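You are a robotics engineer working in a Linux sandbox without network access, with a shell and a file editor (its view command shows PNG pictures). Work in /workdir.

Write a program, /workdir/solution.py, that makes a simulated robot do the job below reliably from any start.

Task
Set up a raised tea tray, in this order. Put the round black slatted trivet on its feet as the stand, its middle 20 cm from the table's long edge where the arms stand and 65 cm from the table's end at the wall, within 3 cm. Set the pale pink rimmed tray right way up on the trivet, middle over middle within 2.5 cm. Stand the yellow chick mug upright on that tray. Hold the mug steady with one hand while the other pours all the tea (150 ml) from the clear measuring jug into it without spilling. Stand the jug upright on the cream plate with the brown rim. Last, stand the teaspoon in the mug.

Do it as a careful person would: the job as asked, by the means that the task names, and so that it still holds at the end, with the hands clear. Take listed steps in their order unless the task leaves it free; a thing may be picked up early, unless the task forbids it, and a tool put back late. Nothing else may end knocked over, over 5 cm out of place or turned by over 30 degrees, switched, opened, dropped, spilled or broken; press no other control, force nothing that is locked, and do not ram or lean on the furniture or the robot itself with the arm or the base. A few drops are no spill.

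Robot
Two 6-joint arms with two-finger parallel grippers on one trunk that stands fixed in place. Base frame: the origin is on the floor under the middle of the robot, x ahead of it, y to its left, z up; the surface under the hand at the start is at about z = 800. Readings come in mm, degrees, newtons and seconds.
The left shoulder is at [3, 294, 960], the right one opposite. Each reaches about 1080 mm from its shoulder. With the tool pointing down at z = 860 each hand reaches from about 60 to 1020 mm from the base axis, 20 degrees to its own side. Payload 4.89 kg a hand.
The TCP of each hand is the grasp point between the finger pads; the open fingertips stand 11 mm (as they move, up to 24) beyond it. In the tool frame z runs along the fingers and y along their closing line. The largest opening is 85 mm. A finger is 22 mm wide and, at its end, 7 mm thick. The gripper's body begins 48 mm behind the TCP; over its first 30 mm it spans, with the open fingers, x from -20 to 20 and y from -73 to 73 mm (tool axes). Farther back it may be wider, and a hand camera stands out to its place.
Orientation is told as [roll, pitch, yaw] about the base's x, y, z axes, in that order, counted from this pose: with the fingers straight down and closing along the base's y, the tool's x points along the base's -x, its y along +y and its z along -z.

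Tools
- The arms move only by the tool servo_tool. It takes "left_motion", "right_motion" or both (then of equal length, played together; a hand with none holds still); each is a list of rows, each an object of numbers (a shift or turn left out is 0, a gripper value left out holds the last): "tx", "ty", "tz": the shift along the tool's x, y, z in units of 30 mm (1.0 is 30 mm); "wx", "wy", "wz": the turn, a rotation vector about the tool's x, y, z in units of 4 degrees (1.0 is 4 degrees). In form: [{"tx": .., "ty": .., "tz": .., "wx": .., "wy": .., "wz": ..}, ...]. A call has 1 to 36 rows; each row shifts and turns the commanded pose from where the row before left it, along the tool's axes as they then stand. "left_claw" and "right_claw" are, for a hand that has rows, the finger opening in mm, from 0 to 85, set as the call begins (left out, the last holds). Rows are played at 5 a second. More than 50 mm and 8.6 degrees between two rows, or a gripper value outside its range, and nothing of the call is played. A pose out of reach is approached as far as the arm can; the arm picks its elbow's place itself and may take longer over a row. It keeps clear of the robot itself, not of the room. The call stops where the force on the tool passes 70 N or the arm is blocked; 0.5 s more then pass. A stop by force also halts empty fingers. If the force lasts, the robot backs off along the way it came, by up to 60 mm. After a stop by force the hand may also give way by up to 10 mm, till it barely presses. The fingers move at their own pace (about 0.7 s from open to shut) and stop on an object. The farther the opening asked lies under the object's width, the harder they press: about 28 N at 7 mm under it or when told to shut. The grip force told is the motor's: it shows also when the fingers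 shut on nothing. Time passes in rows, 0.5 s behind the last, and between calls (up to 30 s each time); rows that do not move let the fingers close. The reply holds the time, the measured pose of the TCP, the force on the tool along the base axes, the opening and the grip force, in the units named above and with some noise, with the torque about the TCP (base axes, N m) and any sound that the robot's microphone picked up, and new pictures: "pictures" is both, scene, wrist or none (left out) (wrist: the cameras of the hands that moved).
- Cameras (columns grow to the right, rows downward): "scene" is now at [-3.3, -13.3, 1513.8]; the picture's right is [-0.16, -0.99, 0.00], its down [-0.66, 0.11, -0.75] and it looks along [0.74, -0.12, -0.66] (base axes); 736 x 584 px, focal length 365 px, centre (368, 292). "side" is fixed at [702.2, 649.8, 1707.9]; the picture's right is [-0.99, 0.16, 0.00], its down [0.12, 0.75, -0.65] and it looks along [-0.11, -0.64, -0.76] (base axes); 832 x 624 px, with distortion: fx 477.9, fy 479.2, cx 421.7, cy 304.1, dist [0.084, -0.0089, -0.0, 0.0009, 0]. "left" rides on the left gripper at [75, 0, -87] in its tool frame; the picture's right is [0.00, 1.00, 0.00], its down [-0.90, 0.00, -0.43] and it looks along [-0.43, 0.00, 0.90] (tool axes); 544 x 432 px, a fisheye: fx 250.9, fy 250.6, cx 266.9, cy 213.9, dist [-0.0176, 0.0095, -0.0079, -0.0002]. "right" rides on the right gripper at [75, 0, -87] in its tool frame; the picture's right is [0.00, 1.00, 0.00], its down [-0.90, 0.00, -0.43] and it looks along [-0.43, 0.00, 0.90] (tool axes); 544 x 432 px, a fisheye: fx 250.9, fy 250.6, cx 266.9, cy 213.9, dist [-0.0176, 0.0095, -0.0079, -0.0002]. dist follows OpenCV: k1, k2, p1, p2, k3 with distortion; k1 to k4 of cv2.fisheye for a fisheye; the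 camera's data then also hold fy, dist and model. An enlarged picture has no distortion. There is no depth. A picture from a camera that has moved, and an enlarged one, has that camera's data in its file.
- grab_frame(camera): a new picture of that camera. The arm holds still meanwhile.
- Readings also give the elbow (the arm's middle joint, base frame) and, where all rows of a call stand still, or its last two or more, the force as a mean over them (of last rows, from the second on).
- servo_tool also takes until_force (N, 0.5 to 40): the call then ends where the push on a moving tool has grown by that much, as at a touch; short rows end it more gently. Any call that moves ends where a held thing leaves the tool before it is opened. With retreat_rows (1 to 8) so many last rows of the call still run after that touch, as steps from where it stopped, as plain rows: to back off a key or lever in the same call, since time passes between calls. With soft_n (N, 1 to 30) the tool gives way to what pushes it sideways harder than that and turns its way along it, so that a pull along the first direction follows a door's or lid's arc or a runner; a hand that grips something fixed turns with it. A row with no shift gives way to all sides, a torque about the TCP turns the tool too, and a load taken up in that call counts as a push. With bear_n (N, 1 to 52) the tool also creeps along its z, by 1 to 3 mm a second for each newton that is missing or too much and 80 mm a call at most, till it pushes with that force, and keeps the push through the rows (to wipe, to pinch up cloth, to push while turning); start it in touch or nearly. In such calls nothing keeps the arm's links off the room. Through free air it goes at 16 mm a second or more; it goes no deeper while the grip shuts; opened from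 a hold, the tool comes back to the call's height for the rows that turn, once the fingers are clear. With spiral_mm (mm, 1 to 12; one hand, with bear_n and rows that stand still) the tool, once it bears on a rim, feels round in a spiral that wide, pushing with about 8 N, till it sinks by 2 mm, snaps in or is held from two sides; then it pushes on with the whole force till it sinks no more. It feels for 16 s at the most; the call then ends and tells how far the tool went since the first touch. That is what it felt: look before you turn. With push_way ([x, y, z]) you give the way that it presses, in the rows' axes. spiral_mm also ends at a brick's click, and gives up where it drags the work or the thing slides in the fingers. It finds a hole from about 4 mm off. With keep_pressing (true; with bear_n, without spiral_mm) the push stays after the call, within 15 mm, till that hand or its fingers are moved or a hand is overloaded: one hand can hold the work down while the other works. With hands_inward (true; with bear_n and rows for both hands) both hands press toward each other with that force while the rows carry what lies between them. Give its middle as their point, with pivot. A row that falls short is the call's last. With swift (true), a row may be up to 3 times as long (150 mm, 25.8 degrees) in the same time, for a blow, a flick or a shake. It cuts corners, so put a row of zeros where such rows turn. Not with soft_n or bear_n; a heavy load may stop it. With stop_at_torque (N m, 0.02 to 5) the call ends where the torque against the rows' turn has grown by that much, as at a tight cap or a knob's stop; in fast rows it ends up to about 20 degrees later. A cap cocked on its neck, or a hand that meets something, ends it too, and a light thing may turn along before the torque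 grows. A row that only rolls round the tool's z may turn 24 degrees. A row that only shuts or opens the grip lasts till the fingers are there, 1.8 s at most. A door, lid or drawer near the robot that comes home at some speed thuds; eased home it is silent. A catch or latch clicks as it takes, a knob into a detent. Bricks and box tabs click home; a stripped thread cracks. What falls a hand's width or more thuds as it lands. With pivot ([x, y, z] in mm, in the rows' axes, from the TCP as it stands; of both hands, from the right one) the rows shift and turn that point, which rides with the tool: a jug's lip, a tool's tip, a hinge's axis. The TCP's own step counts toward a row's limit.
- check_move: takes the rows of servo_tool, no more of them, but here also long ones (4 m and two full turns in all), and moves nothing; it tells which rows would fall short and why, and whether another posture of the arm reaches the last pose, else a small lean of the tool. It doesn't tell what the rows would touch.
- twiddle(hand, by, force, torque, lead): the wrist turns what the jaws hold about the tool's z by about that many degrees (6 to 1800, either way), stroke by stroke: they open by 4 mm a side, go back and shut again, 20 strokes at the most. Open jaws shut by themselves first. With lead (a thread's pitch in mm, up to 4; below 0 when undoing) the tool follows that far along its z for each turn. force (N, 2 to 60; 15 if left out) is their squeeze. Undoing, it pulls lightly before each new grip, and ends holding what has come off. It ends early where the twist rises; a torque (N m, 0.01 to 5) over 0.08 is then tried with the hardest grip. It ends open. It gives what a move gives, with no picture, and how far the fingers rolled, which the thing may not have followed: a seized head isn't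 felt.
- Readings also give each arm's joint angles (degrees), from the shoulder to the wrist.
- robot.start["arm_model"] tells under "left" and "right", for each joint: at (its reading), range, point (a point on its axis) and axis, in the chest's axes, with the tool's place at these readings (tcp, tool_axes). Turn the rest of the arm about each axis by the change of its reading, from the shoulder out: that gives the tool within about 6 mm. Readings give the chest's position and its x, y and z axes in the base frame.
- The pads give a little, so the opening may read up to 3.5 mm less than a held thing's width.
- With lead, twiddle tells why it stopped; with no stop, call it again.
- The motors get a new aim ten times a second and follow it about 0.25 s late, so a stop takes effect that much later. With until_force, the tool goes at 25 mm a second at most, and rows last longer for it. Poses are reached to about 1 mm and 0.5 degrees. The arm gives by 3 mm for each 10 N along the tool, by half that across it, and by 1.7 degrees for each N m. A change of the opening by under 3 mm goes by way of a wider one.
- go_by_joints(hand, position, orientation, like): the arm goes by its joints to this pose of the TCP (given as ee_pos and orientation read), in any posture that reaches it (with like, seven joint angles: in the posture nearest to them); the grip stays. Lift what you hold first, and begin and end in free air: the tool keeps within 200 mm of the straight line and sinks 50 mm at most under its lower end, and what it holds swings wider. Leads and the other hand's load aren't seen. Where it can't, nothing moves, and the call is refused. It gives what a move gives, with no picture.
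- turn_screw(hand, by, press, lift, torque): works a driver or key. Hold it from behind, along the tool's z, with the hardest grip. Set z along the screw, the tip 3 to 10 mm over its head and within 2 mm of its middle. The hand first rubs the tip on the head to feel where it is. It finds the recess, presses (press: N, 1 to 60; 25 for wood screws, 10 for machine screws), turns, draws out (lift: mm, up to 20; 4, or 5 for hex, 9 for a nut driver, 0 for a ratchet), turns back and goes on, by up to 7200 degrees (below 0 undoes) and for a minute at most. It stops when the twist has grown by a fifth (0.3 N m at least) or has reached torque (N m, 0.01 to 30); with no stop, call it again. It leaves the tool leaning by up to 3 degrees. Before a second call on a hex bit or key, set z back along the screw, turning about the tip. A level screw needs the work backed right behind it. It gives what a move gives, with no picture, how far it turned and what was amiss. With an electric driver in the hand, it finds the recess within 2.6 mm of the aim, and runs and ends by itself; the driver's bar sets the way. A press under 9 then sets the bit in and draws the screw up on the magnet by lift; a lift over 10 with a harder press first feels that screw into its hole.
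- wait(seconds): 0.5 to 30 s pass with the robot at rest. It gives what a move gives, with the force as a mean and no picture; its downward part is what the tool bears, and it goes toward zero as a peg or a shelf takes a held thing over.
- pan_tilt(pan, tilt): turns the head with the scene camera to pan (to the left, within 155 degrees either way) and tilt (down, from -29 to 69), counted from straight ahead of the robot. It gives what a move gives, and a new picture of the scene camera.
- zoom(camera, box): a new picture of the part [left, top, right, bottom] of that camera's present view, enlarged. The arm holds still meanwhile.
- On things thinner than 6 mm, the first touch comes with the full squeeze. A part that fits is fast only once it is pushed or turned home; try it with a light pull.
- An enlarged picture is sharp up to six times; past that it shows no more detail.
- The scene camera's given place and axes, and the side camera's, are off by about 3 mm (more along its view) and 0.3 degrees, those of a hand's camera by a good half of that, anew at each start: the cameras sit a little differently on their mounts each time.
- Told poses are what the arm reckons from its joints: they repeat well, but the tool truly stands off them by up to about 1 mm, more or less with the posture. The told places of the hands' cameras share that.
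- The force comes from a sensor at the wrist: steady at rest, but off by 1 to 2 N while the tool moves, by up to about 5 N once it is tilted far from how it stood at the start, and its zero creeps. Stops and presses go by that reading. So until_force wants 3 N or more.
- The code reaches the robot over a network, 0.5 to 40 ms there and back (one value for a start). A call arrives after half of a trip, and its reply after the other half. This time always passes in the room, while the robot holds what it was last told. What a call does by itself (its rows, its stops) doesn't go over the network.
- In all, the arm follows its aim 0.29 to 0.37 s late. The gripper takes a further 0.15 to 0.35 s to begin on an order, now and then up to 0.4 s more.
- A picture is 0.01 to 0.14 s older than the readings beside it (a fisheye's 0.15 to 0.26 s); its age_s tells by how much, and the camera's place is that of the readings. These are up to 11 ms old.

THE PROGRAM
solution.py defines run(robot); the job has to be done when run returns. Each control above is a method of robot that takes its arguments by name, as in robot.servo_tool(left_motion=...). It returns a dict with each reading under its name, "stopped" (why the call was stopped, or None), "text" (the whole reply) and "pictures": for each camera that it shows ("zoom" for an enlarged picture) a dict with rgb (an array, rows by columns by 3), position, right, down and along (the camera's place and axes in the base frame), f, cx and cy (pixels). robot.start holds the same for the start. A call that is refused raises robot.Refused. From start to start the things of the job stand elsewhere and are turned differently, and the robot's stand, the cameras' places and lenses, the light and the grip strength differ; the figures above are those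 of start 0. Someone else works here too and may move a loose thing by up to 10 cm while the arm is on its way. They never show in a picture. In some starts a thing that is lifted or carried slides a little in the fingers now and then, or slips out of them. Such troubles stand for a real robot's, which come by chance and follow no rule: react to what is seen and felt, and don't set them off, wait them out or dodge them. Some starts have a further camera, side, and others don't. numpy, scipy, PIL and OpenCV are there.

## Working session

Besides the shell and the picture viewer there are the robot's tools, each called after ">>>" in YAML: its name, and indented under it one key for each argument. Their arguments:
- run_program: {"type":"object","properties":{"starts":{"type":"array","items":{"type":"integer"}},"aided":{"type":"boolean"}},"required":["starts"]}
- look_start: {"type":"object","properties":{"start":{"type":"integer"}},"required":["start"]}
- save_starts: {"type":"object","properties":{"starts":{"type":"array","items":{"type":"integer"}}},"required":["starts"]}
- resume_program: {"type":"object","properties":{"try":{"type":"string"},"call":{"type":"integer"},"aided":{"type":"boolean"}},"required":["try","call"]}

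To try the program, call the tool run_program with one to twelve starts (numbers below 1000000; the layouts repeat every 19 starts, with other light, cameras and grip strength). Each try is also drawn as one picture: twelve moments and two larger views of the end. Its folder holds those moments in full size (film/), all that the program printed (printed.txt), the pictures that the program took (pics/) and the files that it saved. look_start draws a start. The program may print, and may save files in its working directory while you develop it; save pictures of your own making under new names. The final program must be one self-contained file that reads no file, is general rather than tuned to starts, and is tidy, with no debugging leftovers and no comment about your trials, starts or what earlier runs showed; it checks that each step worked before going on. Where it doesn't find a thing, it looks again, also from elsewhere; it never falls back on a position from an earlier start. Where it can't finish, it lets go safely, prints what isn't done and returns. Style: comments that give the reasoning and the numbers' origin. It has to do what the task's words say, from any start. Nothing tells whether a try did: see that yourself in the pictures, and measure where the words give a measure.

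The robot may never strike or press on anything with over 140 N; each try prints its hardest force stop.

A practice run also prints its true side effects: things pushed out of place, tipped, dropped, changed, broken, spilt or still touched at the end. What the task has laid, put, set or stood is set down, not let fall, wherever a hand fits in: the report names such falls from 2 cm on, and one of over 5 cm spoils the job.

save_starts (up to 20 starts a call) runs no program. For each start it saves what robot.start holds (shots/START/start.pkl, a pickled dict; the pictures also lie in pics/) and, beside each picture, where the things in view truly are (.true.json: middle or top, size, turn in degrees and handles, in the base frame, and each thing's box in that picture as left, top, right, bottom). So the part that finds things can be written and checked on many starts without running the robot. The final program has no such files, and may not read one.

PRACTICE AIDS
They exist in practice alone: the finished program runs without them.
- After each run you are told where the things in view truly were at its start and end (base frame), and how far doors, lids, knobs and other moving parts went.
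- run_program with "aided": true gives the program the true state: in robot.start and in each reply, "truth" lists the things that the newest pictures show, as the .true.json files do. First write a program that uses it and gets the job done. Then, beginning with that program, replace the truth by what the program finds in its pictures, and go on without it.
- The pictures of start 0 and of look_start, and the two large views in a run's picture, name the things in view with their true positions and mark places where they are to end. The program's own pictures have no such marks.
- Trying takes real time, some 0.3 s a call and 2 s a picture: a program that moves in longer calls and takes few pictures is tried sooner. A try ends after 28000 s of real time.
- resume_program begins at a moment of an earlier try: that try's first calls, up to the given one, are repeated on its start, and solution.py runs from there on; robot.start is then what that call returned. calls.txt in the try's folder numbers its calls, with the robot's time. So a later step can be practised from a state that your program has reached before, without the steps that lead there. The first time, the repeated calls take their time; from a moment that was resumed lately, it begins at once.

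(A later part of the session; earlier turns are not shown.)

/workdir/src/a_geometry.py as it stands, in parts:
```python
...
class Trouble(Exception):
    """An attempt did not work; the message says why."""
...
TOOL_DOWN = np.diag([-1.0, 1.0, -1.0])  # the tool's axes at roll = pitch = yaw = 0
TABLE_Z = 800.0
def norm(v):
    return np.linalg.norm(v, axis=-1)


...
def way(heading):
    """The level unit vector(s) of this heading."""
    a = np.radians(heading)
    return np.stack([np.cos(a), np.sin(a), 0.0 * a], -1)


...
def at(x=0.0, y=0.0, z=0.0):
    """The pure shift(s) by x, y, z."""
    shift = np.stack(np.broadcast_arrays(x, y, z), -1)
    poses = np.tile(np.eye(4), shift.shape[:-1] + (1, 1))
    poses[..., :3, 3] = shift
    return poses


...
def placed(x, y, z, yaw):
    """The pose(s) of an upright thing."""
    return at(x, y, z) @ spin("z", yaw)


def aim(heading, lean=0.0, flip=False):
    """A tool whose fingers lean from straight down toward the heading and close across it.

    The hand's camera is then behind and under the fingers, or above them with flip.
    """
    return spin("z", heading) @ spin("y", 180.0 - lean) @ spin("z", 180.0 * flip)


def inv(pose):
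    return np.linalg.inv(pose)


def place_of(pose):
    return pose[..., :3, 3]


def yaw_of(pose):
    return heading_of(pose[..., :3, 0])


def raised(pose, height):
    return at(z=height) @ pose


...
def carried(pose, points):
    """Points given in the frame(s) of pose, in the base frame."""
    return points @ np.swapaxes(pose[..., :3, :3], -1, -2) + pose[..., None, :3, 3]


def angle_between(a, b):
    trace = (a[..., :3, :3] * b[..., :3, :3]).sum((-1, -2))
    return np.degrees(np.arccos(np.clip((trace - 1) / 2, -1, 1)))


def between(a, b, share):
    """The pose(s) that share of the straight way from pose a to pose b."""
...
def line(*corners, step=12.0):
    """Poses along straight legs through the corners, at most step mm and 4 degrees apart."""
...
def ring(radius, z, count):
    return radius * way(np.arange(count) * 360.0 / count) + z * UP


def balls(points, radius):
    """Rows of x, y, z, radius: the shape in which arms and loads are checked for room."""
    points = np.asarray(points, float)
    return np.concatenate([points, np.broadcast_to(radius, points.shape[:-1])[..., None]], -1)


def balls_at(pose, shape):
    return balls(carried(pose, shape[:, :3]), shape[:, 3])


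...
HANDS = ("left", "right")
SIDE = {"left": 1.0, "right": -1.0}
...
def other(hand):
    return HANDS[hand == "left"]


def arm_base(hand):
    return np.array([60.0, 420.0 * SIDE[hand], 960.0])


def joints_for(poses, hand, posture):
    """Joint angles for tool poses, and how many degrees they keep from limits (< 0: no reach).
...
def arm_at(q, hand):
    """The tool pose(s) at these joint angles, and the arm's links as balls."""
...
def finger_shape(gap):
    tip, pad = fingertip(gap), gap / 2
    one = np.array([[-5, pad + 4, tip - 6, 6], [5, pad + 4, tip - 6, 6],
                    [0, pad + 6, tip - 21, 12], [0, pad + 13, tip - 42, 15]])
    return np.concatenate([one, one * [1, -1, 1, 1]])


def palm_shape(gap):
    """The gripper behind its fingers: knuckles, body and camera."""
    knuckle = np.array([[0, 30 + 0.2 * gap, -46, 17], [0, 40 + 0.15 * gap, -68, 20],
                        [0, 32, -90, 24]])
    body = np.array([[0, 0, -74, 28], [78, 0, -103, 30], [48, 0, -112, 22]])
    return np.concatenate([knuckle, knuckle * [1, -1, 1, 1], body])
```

View /workdir/view/ov.png

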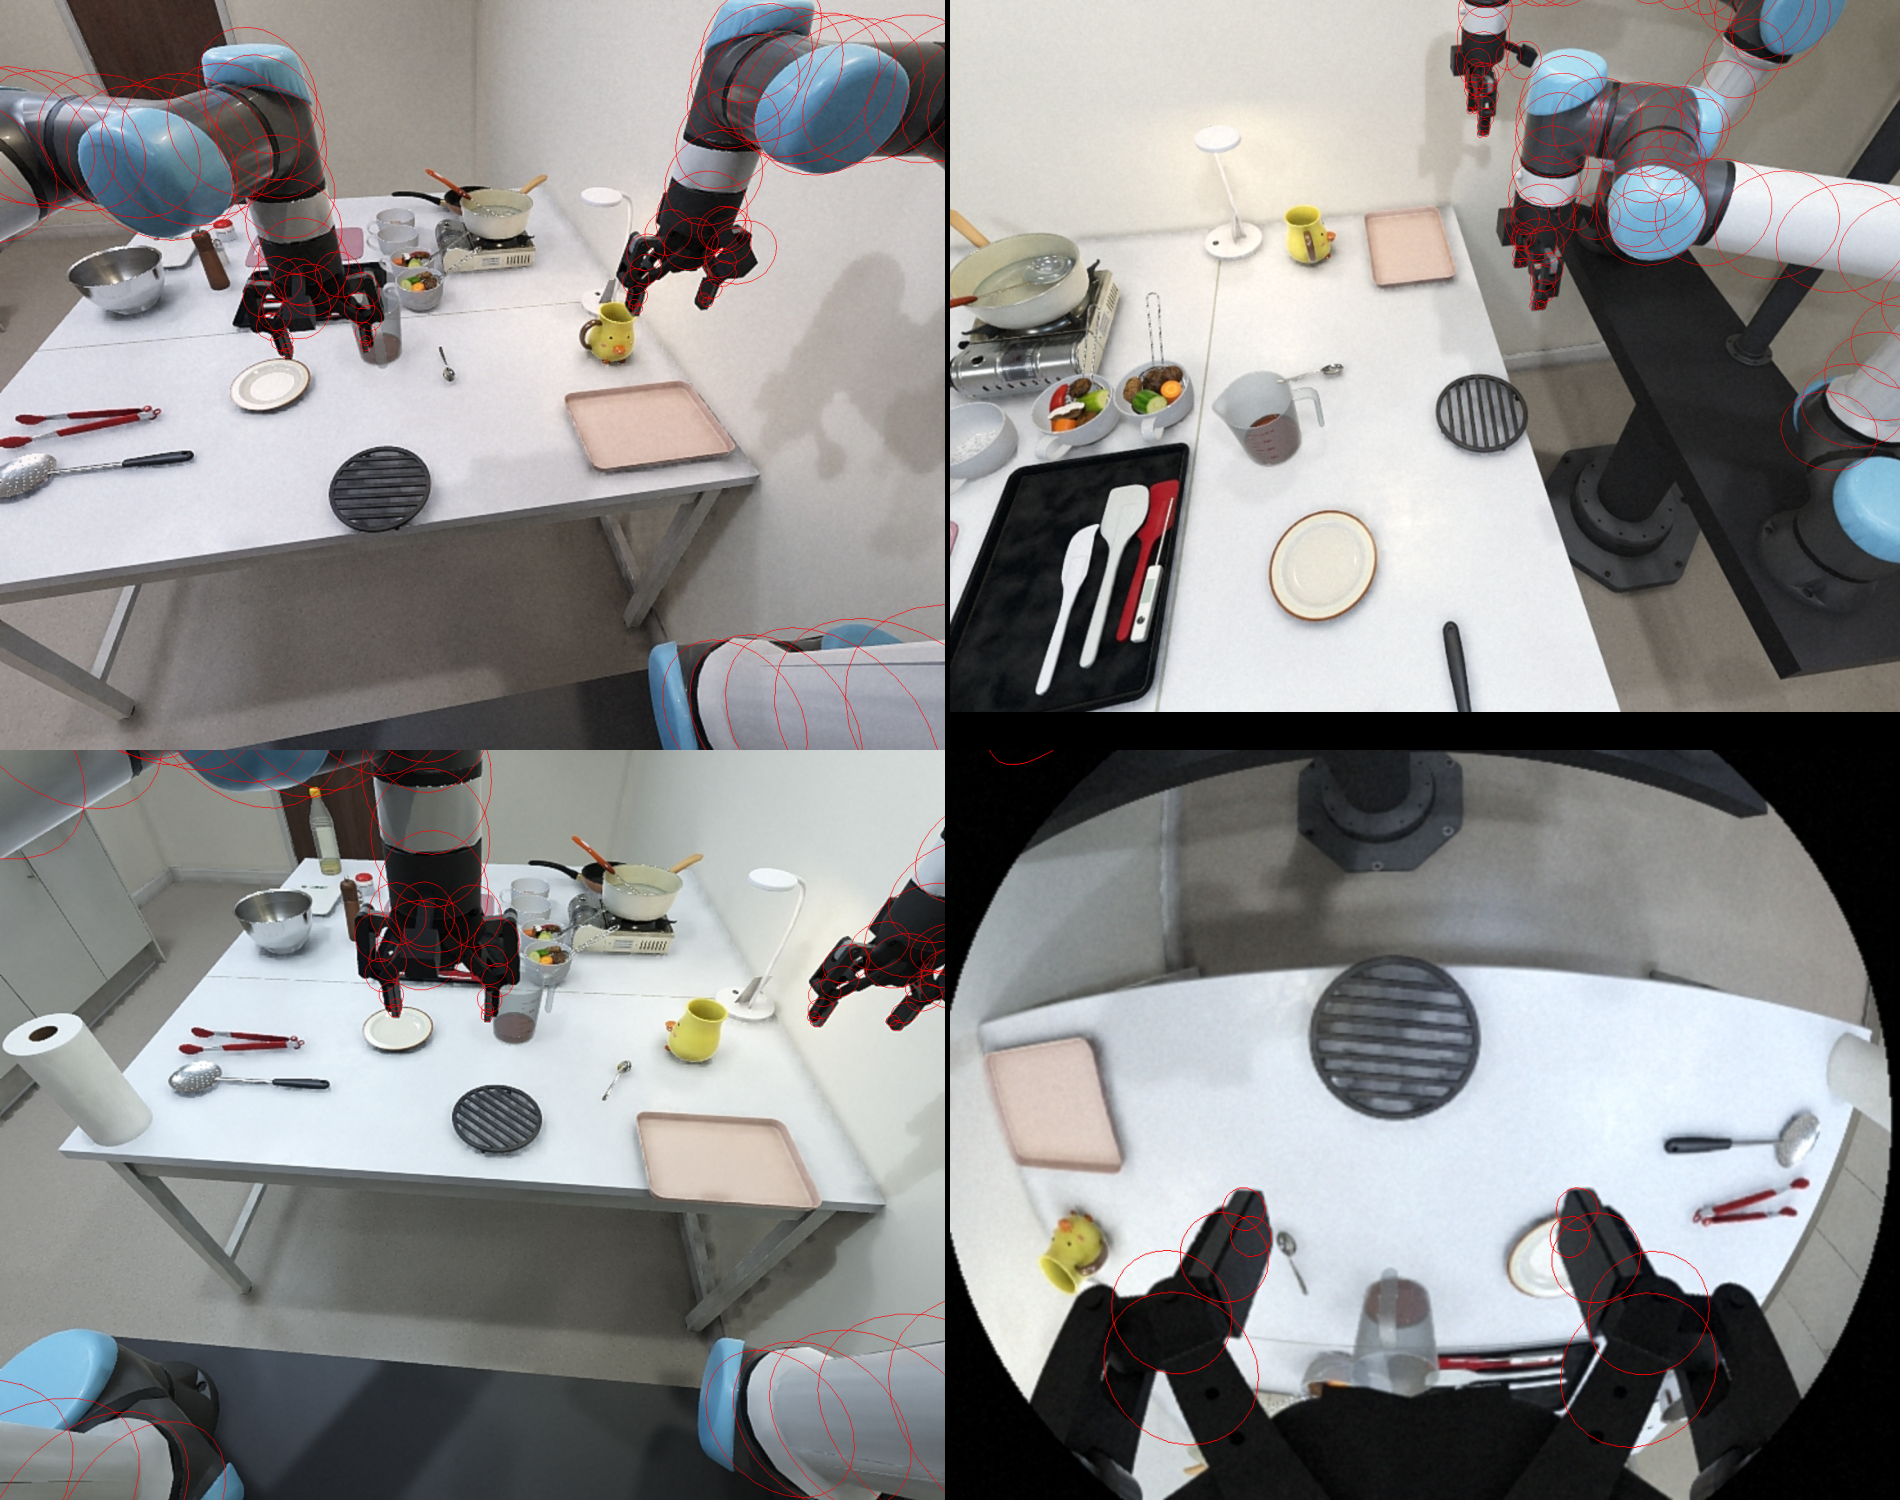

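```bash
cd /workdir/src && python3 - <<'EOF'
import re
s=open('a_geometry.py').read()
s=s.replace("[0, 30 + 0.2 * gap, -46, 17], [0, 40 + 0.15 * gap, -68, 20]","[0, 32 + 0.3 * gap, -46, 17], [0, 40 + 0.18 * gap, -68, 20]")
open('a_geometry.py','w').write(s)
EOF
cat > b_room.py <<'EOF'


# ------------------------------------------------------------------------------------ the room

# The things' measures. The x axis runs along the tray's length, toward the handle of the mug
# and of the jug, and toward the bowl of the spoon.
TRIVET_RADIUS, TRIVET_HEIGHT = 90.0, 18.0
TRAY_HALF_LENGTH, TRAY_HALF_WIDTH, TRAY_HEIGHT, TRAY_FLOOR = 145.0, 102.5, 20.0, 3.0
MUG_RIM, MUG_HEIGHT, MUG_FLOOR, MUG_BEAK_AT = 42.0, 114.0, 9.0, 77.4
JUG_RIM, JUG_HEIGHT, JUG_LIP = 60.0, 145.0, 71.0
PLATE_RADIUS, PLATE_HEIGHT, PLATE_FLOOR = 85.0, 18.0, 5.0
SPOON_HALF_LENGTH = 70.0
TABLE_DEPTH = 620.0

# As an obstacle a thing is a few upright prisms with rounded corners:
# x, y, half length, half width, radius round that rectangle, bottom, top.
PRISMS = {
    "trivet": [(0, 0, 0, 0, TRIVET_RADIUS, 0, TRIVET_HEIGHT)],
    "tray": [(0, 0, TRAY_HALF_LENGTH - 15, TRAY_HALF_WIDTH - 15, 15, 0, TRAY_HEIGHT)],
    "mug": [(0, 0, 0, 0, 55, 0, MUG_HEIGHT), (68, 0, 10, 0, 9, 20, 102), (13, 59, 0, 0, 14, 35, 80)],
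    "jug": [(0, 0, 0, 0, JUG_RIM, 0, JUG_HEIGHT), (-58, 0, 0, 0, 13, 115, JUG_HEIGHT),
            (77, 0, 14, 0, 12, 32, 138)],
    "plate": [(0, 0, 0, 0, PLATE_RADIUS, 0, PLATE_HEIGHT)],
    "spoon": [(-20, 0, 45, 0, 5, 0, 14), (47, 0, 9, 0, 15, 0, 14)],
}
# What belongs to the room and is kept clear of, counted from the table's near corner at the wall.
FURNITURE = [
    (1000, 764, 1000, 764, 0, -800, 0),  # the two tables
    (0, -500, 3000, 500, 0, -800, 2000),  # the wall
    (523, 178, 0, 0, 56, 312, 355),  # the lamp: its head, the bend of its neck, its stem, its foot
    (548, 110, 0, 22, 25, 250, 355),
    (590, 65, 12, 12, 32, 0, 320),
    (600, 74, 0, 0, 72, 0, 25),
    (1220, 764, 600, 764, 0, 0, 90),  # the cooking things on the rear table, higher by the stove
    (1250, 350, 600, 350, 0, 0, 220),
    (70, 1440, 0, 0, 70, 0, 240),  # the kitchen roll
]
# The robot's own beam, arm bases and head post, counted from the floor under its middle.
TRUNK = [(20, 0, 130, 560, 0, 0, 800), (-60, 0, 0, 0, 60, 0, 1620)]
# As a load a thing is a set of balls.
LOADS = {
    "tray": balls([(x, y, 10) for x in np.linspace(-135, 135, 7) for y in np.linspace(-93, 93, 5)], 10),
    "mug": np.vstack([balls(ring(32, 14, 6), 14),
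                      [(0, 0, 55, 55), (70, 0, 42, 18), (70, 0, 82, 18), (13, 59, 57, 15)]]),
    "jug": np.vstack([balls(ring(36, 16, 8), 16), balls(ring(40, 70, 8), 16),
                      balls(ring(44, 129, 8), 16), [(-63, 0, 138, 8), (92, 0, 45, 14)]]),
    "spoon": balls([(x, 0, 7) for x in np.linspace(-63, 63, 6)], 7),
}


def prisms_at(pose, prisms):
    """Prisms given in the frame of an upright pose, with the heading of their length added."""
    prisms = np.array(prisms, float)
    prisms[:, :2] = carried(pose, prisms[:, :3] * [1, 1, 0])[:, :2]
    prisms[:, 5:] += pose[2, 3]
    return np.column_stack([prisms, np.full(len(prisms), yaw_of(pose))])


def distance_to_prisms(shape, prisms):
    """The least distance from a set of balls to the prisms; below 0 where they overlap."""
    px, py, half_x, half_y, radius, bottom, top, yaw = prisms.T
    x, y, z, size = np.moveaxis(shape, -1, 0)[..., None]
    c, s = np.cos(np.radians(yaw)), np.sin(np.radians(yaw))
    dx = np.abs(c * (x - px) + s * (y - py)) - half_x
    dy = np.abs(c * (y - py) - s * (x - px)) - half_y
    beside = np.hypot(np.maximum(dx, 0), np.maximum(dy, 0)) + np.minimum(np.maximum(dx, dy), 0) - radius
    over = np.maximum(z - top, bottom - z)
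    apart = np.hypot(np.maximum(beside, 0), np.maximum(over, 0)) + np.minimum(np.maximum(beside, over), 0)
    return (apart - size).min((-1, -2))


def distance_to_balls(shape, others):
    a, b = shape[..., :3], others[:, :3]
    squared = (a * a).sum(-1)[..., None] + (b * b).sum(-1) - 2 * a @ b.T
    return (np.sqrt(np.maximum(squared, 0)) - shape[..., 3:] - others[:, 3]).min((-1, -2))


class Room:
    """What has been seen so far: the table, the things of the job and other things lying about."""

    def __init__(self):
        self.corner = None  # pose of the table's near corner at the wall, x into the table
        self.things = {}
        self.strays = np.zeros((0, 8))  # low prisms over whatever else shows on the table

    def on_table(self, x, y, yaw=0.0):
        """The pose(s) x from the table's long edge and y from its end at the wall."""
        return self.corner @ placed(x, y, 0.0, yaw)

    def prisms(self, skip=()):
        parts = [prisms_at(np.eye(4), TRUNK), self.strays]
        if self.corner is None:
            parts.append(prisms_at(at(z=TABLE_Z), [(1000, 0, 850, 2000, 0, 0, 250)]))
        else:
            parts.append(prisms_at(self.corner, FURNITURE[1:] if "table" in skip else FURNITURE))
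        parts += [prisms_at(pose, PRISMS[name]) for name, pose in self.things.items() if name not in skip]
        return np.vstack(parts)

    def clearance(self, shape, skip=()):
        return distance_to_prisms(shape, self.prisms(skip))
EOF
cat > c_arms.py <<'EOF'


# ------------------------------------------------------------------------------------ moving

AMPLE = 30.0  # room beyond this many mm makes a pose no better
WIDE_OPEN = 85.0
PARK = {"left": at(300.0, 450.0, 1270.0) @ aim(0.0), "right": at(300.0, -350.0, 1270.0) @ aim(0.0)}


def joint_line(*corners):
    """Joint angles along straight legs through the corners, at most 2 degrees apart."""
    legs = [np.linspace(a, b, int(np.abs(b - a).max() / 2.0) + 2)[1:] for a, b in zip(corners, corners[1:])]
    return np.concatenate([corners[0][None]] + legs)


def paced(path, step, turn):
    """The path cut into calls of at most 36 poses, each speeding up and slowing down gently."""
    effort = np.maximum(norm(np.diff(place_of(path), axis=0)) / step, angle_between(path[:-1], path[1:]) / turn)
    reached = np.concatenate([[0.0], np.cumsum(effort + 1e-9)])
    calls = int(reached[-1] / 33.0) + 1
    count = int(np.ceil(reached[-1] / calls)) + 2
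    speed = np.minimum(1.0, np.minimum(np.arange(count) + 1, count - np.arange(count)) / 3.0)
    for call in range(calls):
        marks = (call + np.cumsum(speed) / speed.sum()) * reached[-1] / calls
        index = np.interp(marks, reached, np.arange(len(path)))
        legs = np.minimum(index.astype(int), len(path) - 2)
        yield [between(path[i], path[i + 1], share) for i, share in zip(legs, index - legs)]


def rows_for(start, poses):
    """The rows of servo_tool that lead through the poses: units of 30 mm and 4 degrees."""
    rows = []
    for pose in poses:
        change, start = inv(start) @ pose, pose
        turn = Rotation.from_matrix(change[:3, :3]).as_rotvec(degrees=True)
        values = np.concatenate([place_of(change) / 30.0, turn / 4.0])
        rows.append(dict(zip(("tx", "ty", "tz", "wx", "wy", "wz"), values.tolist())))
    return rows


class Arms:
    """Moves the arms, and tells whether the room leaves space for a pose."""

    def __init__(self, robot, room):
        self.robot, self.room, self.readings = robot, room, robot.start
        # Rows count from the pose last commanded, which under load is not quite the one measured.
        self.aimed = {hand: self.tool(hand) for hand in HANDS}
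        self.holding = {hand: None for hand in HANDS}  # (name, the tool's pose in the thing's frame)

    def tool(self, hand):
        pose = at(*self.readings[hand + "_ee_pos"])
        turn = Rotation.from_euler("xyz", self.readings[hand + "_orientation"], degrees=True)
        pose[:3, :3] = turn.as_matrix() @ TOOL_DOWN
        return pose

    def joints(self, hand):
        return np.delete(self.readings[hand + "_joint angles"], 2)

    def posture(self, hand):
        return np.sign(self.joints(hand)[4])

    def gap(self, hand):
        return self.readings[hand + "_finger_gap"]

    def shape(self, hand):
        """The arm and its gripper as they stand, as balls."""
        tool, gap = self.tool(hand), self.gap(hand)
        return np.vstack([arm_at(self.joints(hand), hand)[1], balls_at(tool, palm_shape(gap)),
                          balls_at(tool, finger_shape(gap))])

    def spare(self, hand, posture, poses, gap, touching=()):
        """The room to spare at these tool poses in mm, up to AMPLE; below 0 where there is none.

        touching names what the gripper is meant to come close to. A degree left to a joint's
        limit counts as 2 mm. The margins cover the errors of the models and of the pictures.
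        """
        q, free = joints_for(poses, hand, posture)
        spare = np.atleast_1d(np.minimum(2.0 * free, AMPLE))
        q, poses, flat = q.reshape(-1, 6), poses.reshape(-1, 4, 4), spare.reshape(-1)
        neighbour = np.vstack([self.shape(other(hand)), balls([arm_base(other(hand))], 90.0)])
        reachable = np.flatnonzero(flat > -15.0)
        for i in np.array_split(reachable, len(reachable) // 400 + 1):
            links = arm_at(q[i], hand)[1]
            palm, fingers = balls_at(poses[i], palm_shape(gap)), balls_at(poses[i], finger_shape(gap))
            flat[i] = np.minimum.reduce([
                flat[i], self.room.clearance(links) - 12.0,
                self.room.clearance(palm, set(touching) - {"table"}) - 5.0,
                2.0 * self.room.clearance(fingers, touching) - 4.0,
                distance_to_balls(np.concatenate([links, palm, fingers], -2), neighbour) - 15.0,
                # The arm's own gripper against its upper arm and forearm, the first 16 balls.
                (norm(palm[:, :, None, :3] - links[:, None, :16, :3]) - palm[:, :, None, 3]
                 - links[:, None, :16, 3]).min((1, 2))])
        return flat.reshape(np.shape(free))

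    def path_spare(self, hand, posture, path, gap, touching=()):
        """The least room along a path; none if a joint would have to jump."""
        if np.abs(np.diff(joints_for(path, hand, posture)[0], axis=0)).max() > 30.0:
            return -AMPLE
        return self.spare(hand, posture, path, gap, touching).min()

    def play(self, hand, poses, claw=None, **options):
        """One call of servo_tool. Tells whether it ended at a touch that until_force asked for."""
        if claw is not None:
            options[hand + "_claw"] = claw
        options[hand + "_motion"] = rows_for(self.aimed[hand], poses)
        self.readings = self.robot.servo_tool(**options)
        stopped = self.readings["stopped"]
        short = norm(place_of(self.tool(hand)) - place_of(poses[-1])) > 12.0
        self.aimed[hand] = self.tool(hand) if stopped or short else poses[-1]
        if stopped and "until_force" in options and "as much as was asked" in stopped:
            return True
        if stopped or short:
            raise Trouble(f"the {hand} arm stopped: {stopped or 'it fell short of its aim'}")
        return False

    def follow(self, hand, path, step=40.0, turn=7.0, claw=None, **options):
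        """Follow a path at step mm and turn degrees a row at most. Tells whether it met a touch."""
        path = np.concatenate([self.aimed[hand][None], path])
        return any(self.play(hand, poses, claw, **options) for poses in paced(path, step, turn))

    def go(self, hand, *corners, **options):
        return self.follow(hand, line(self.aimed[hand], *corners), **options)

    def feel(self, hand, goal, force=4.0):
        """Creep straight toward the goal till something is touched. Tells whether it was."""
        return self.go(hand, goal, step=4.0, until_force=force)

    def set_fingers(self, hand, opening):
        # Eight rows are 1.6 s: the gripper's delay of up to 0.75 s and its 0.7 s of travel.
        self.play(hand, [self.aimed[hand]] * 8, opening)

    def route(self, hand, goal):
        """A free way by the joints to the goal, in the arm's present posture."""
        posture, start = self.posture(hand), self.aimed[hand]
        ends = joints_for(np.stack([start, goal]), hand, posture)[0]
        over = joints_for(raised(np.stack([start, goal]), 90.0), hand, posture)[0]
        load = self.holding[hand]
        gap, touching = (self.gap(hand), (load[0],)) if load else (WIDE_OPEN, ())

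        def room_along(path):
            spare = self.spare(hand, posture, path, gap, touching)
            if load:
                shape = balls_at(path @ inv(load[1]), LOADS[load[0]])
                spare = np.minimum(spare, self.room.clearance(shape, touching) - 10.0)
            # Keep further off on the way than at its ends, where there may be little choice.
            from_ends = np.minimum(norm(place_of(path) - place_of(start)), norm(place_of(path) - place_of(goal)))
            return spare - np.minimum(min(spare[0], spare[-1], 0.0) - 2.0 + from_ends / 10.0, 10.0)

        scatter = np.random.default_rng(0).normal(size=(150, 6)) * [20, 20, 25, 35, 20, 20]
        detours = ends.mean(0) + [0, -10, 0, 0, 0, 0] + scatter[np.argsort(norm(scatter))]
        detours = detours[np.sign(detours[:, 4]) == posture]
        options = [[], [over[1]], [over[0]], list(over)] + [[q] for q in detours] + [
            [over[0], q, over[1]] for q in detours]
        for stops in options:
            path = arm_at(joint_line(ends[0], *stops, ends[1]), hand)[0]
            if room_along(path).min() >= 0:
                return path
        raise Trouble(f"the {hand} arm finds no free way")

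    def travel(self, hand, goal, posture=None):
        """Go round whatever is in the way. An empty hand opens as it goes."""
        if posture not in (None, self.posture(hand)):
            self.turn_wrist_over(hand, posture)
        if self.holding[hand]:
            self.follow(hand, self.route(hand, goal), step=25.0, turn=5.0)
        else:
            self.follow(hand, self.route(hand, goal), claw=WIDE_OPEN)

    def turn_wrist_over(self, hand, posture):
        """Change the posture, high over the table: rows can't lead through the straight wrist."""
        before, after = (np.array([-5.0, -15.0, 100.0, 40.0, 28.0 * sign, 0.0]) for sign in (-posture, posture))
        self.travel(hand, arm_at(before, hand)[0])
        goal = arm_at(after, hand)[0]
        turn = Rotation.from_matrix(goal[:3, :3] @ TOOL_DOWN).as_euler("xyz", degrees=True)
        self.readings = self.robot.go_by_joints(hand=hand, position=place_of(goal).tolist(),
                                                orientation=turn.tolist(), like=np.insert(after, 2, 0.0).tolist())
        self.aimed[hand] = self.tool(hand)
        if self.posture(hand) != posture:
            raise Trouble(f"the {hand} wrist did not turn over")

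    def park(self, hand):
        """Take an empty hand up and back, out of the head camera's view of the table."""
        goal = PARK[hand]
        if self.posture(hand) < 0:
            goal = at(420.0, 520.0 * SIDE[hand], 1270.0) @ aim(10.0 * SIDE[hand], 60.0, True)
        if norm(place_of(self.aimed[hand]) - place_of(goal)) > 5.0:
            self.travel(hand, goal)
EOF
```

```text
(no output)
```

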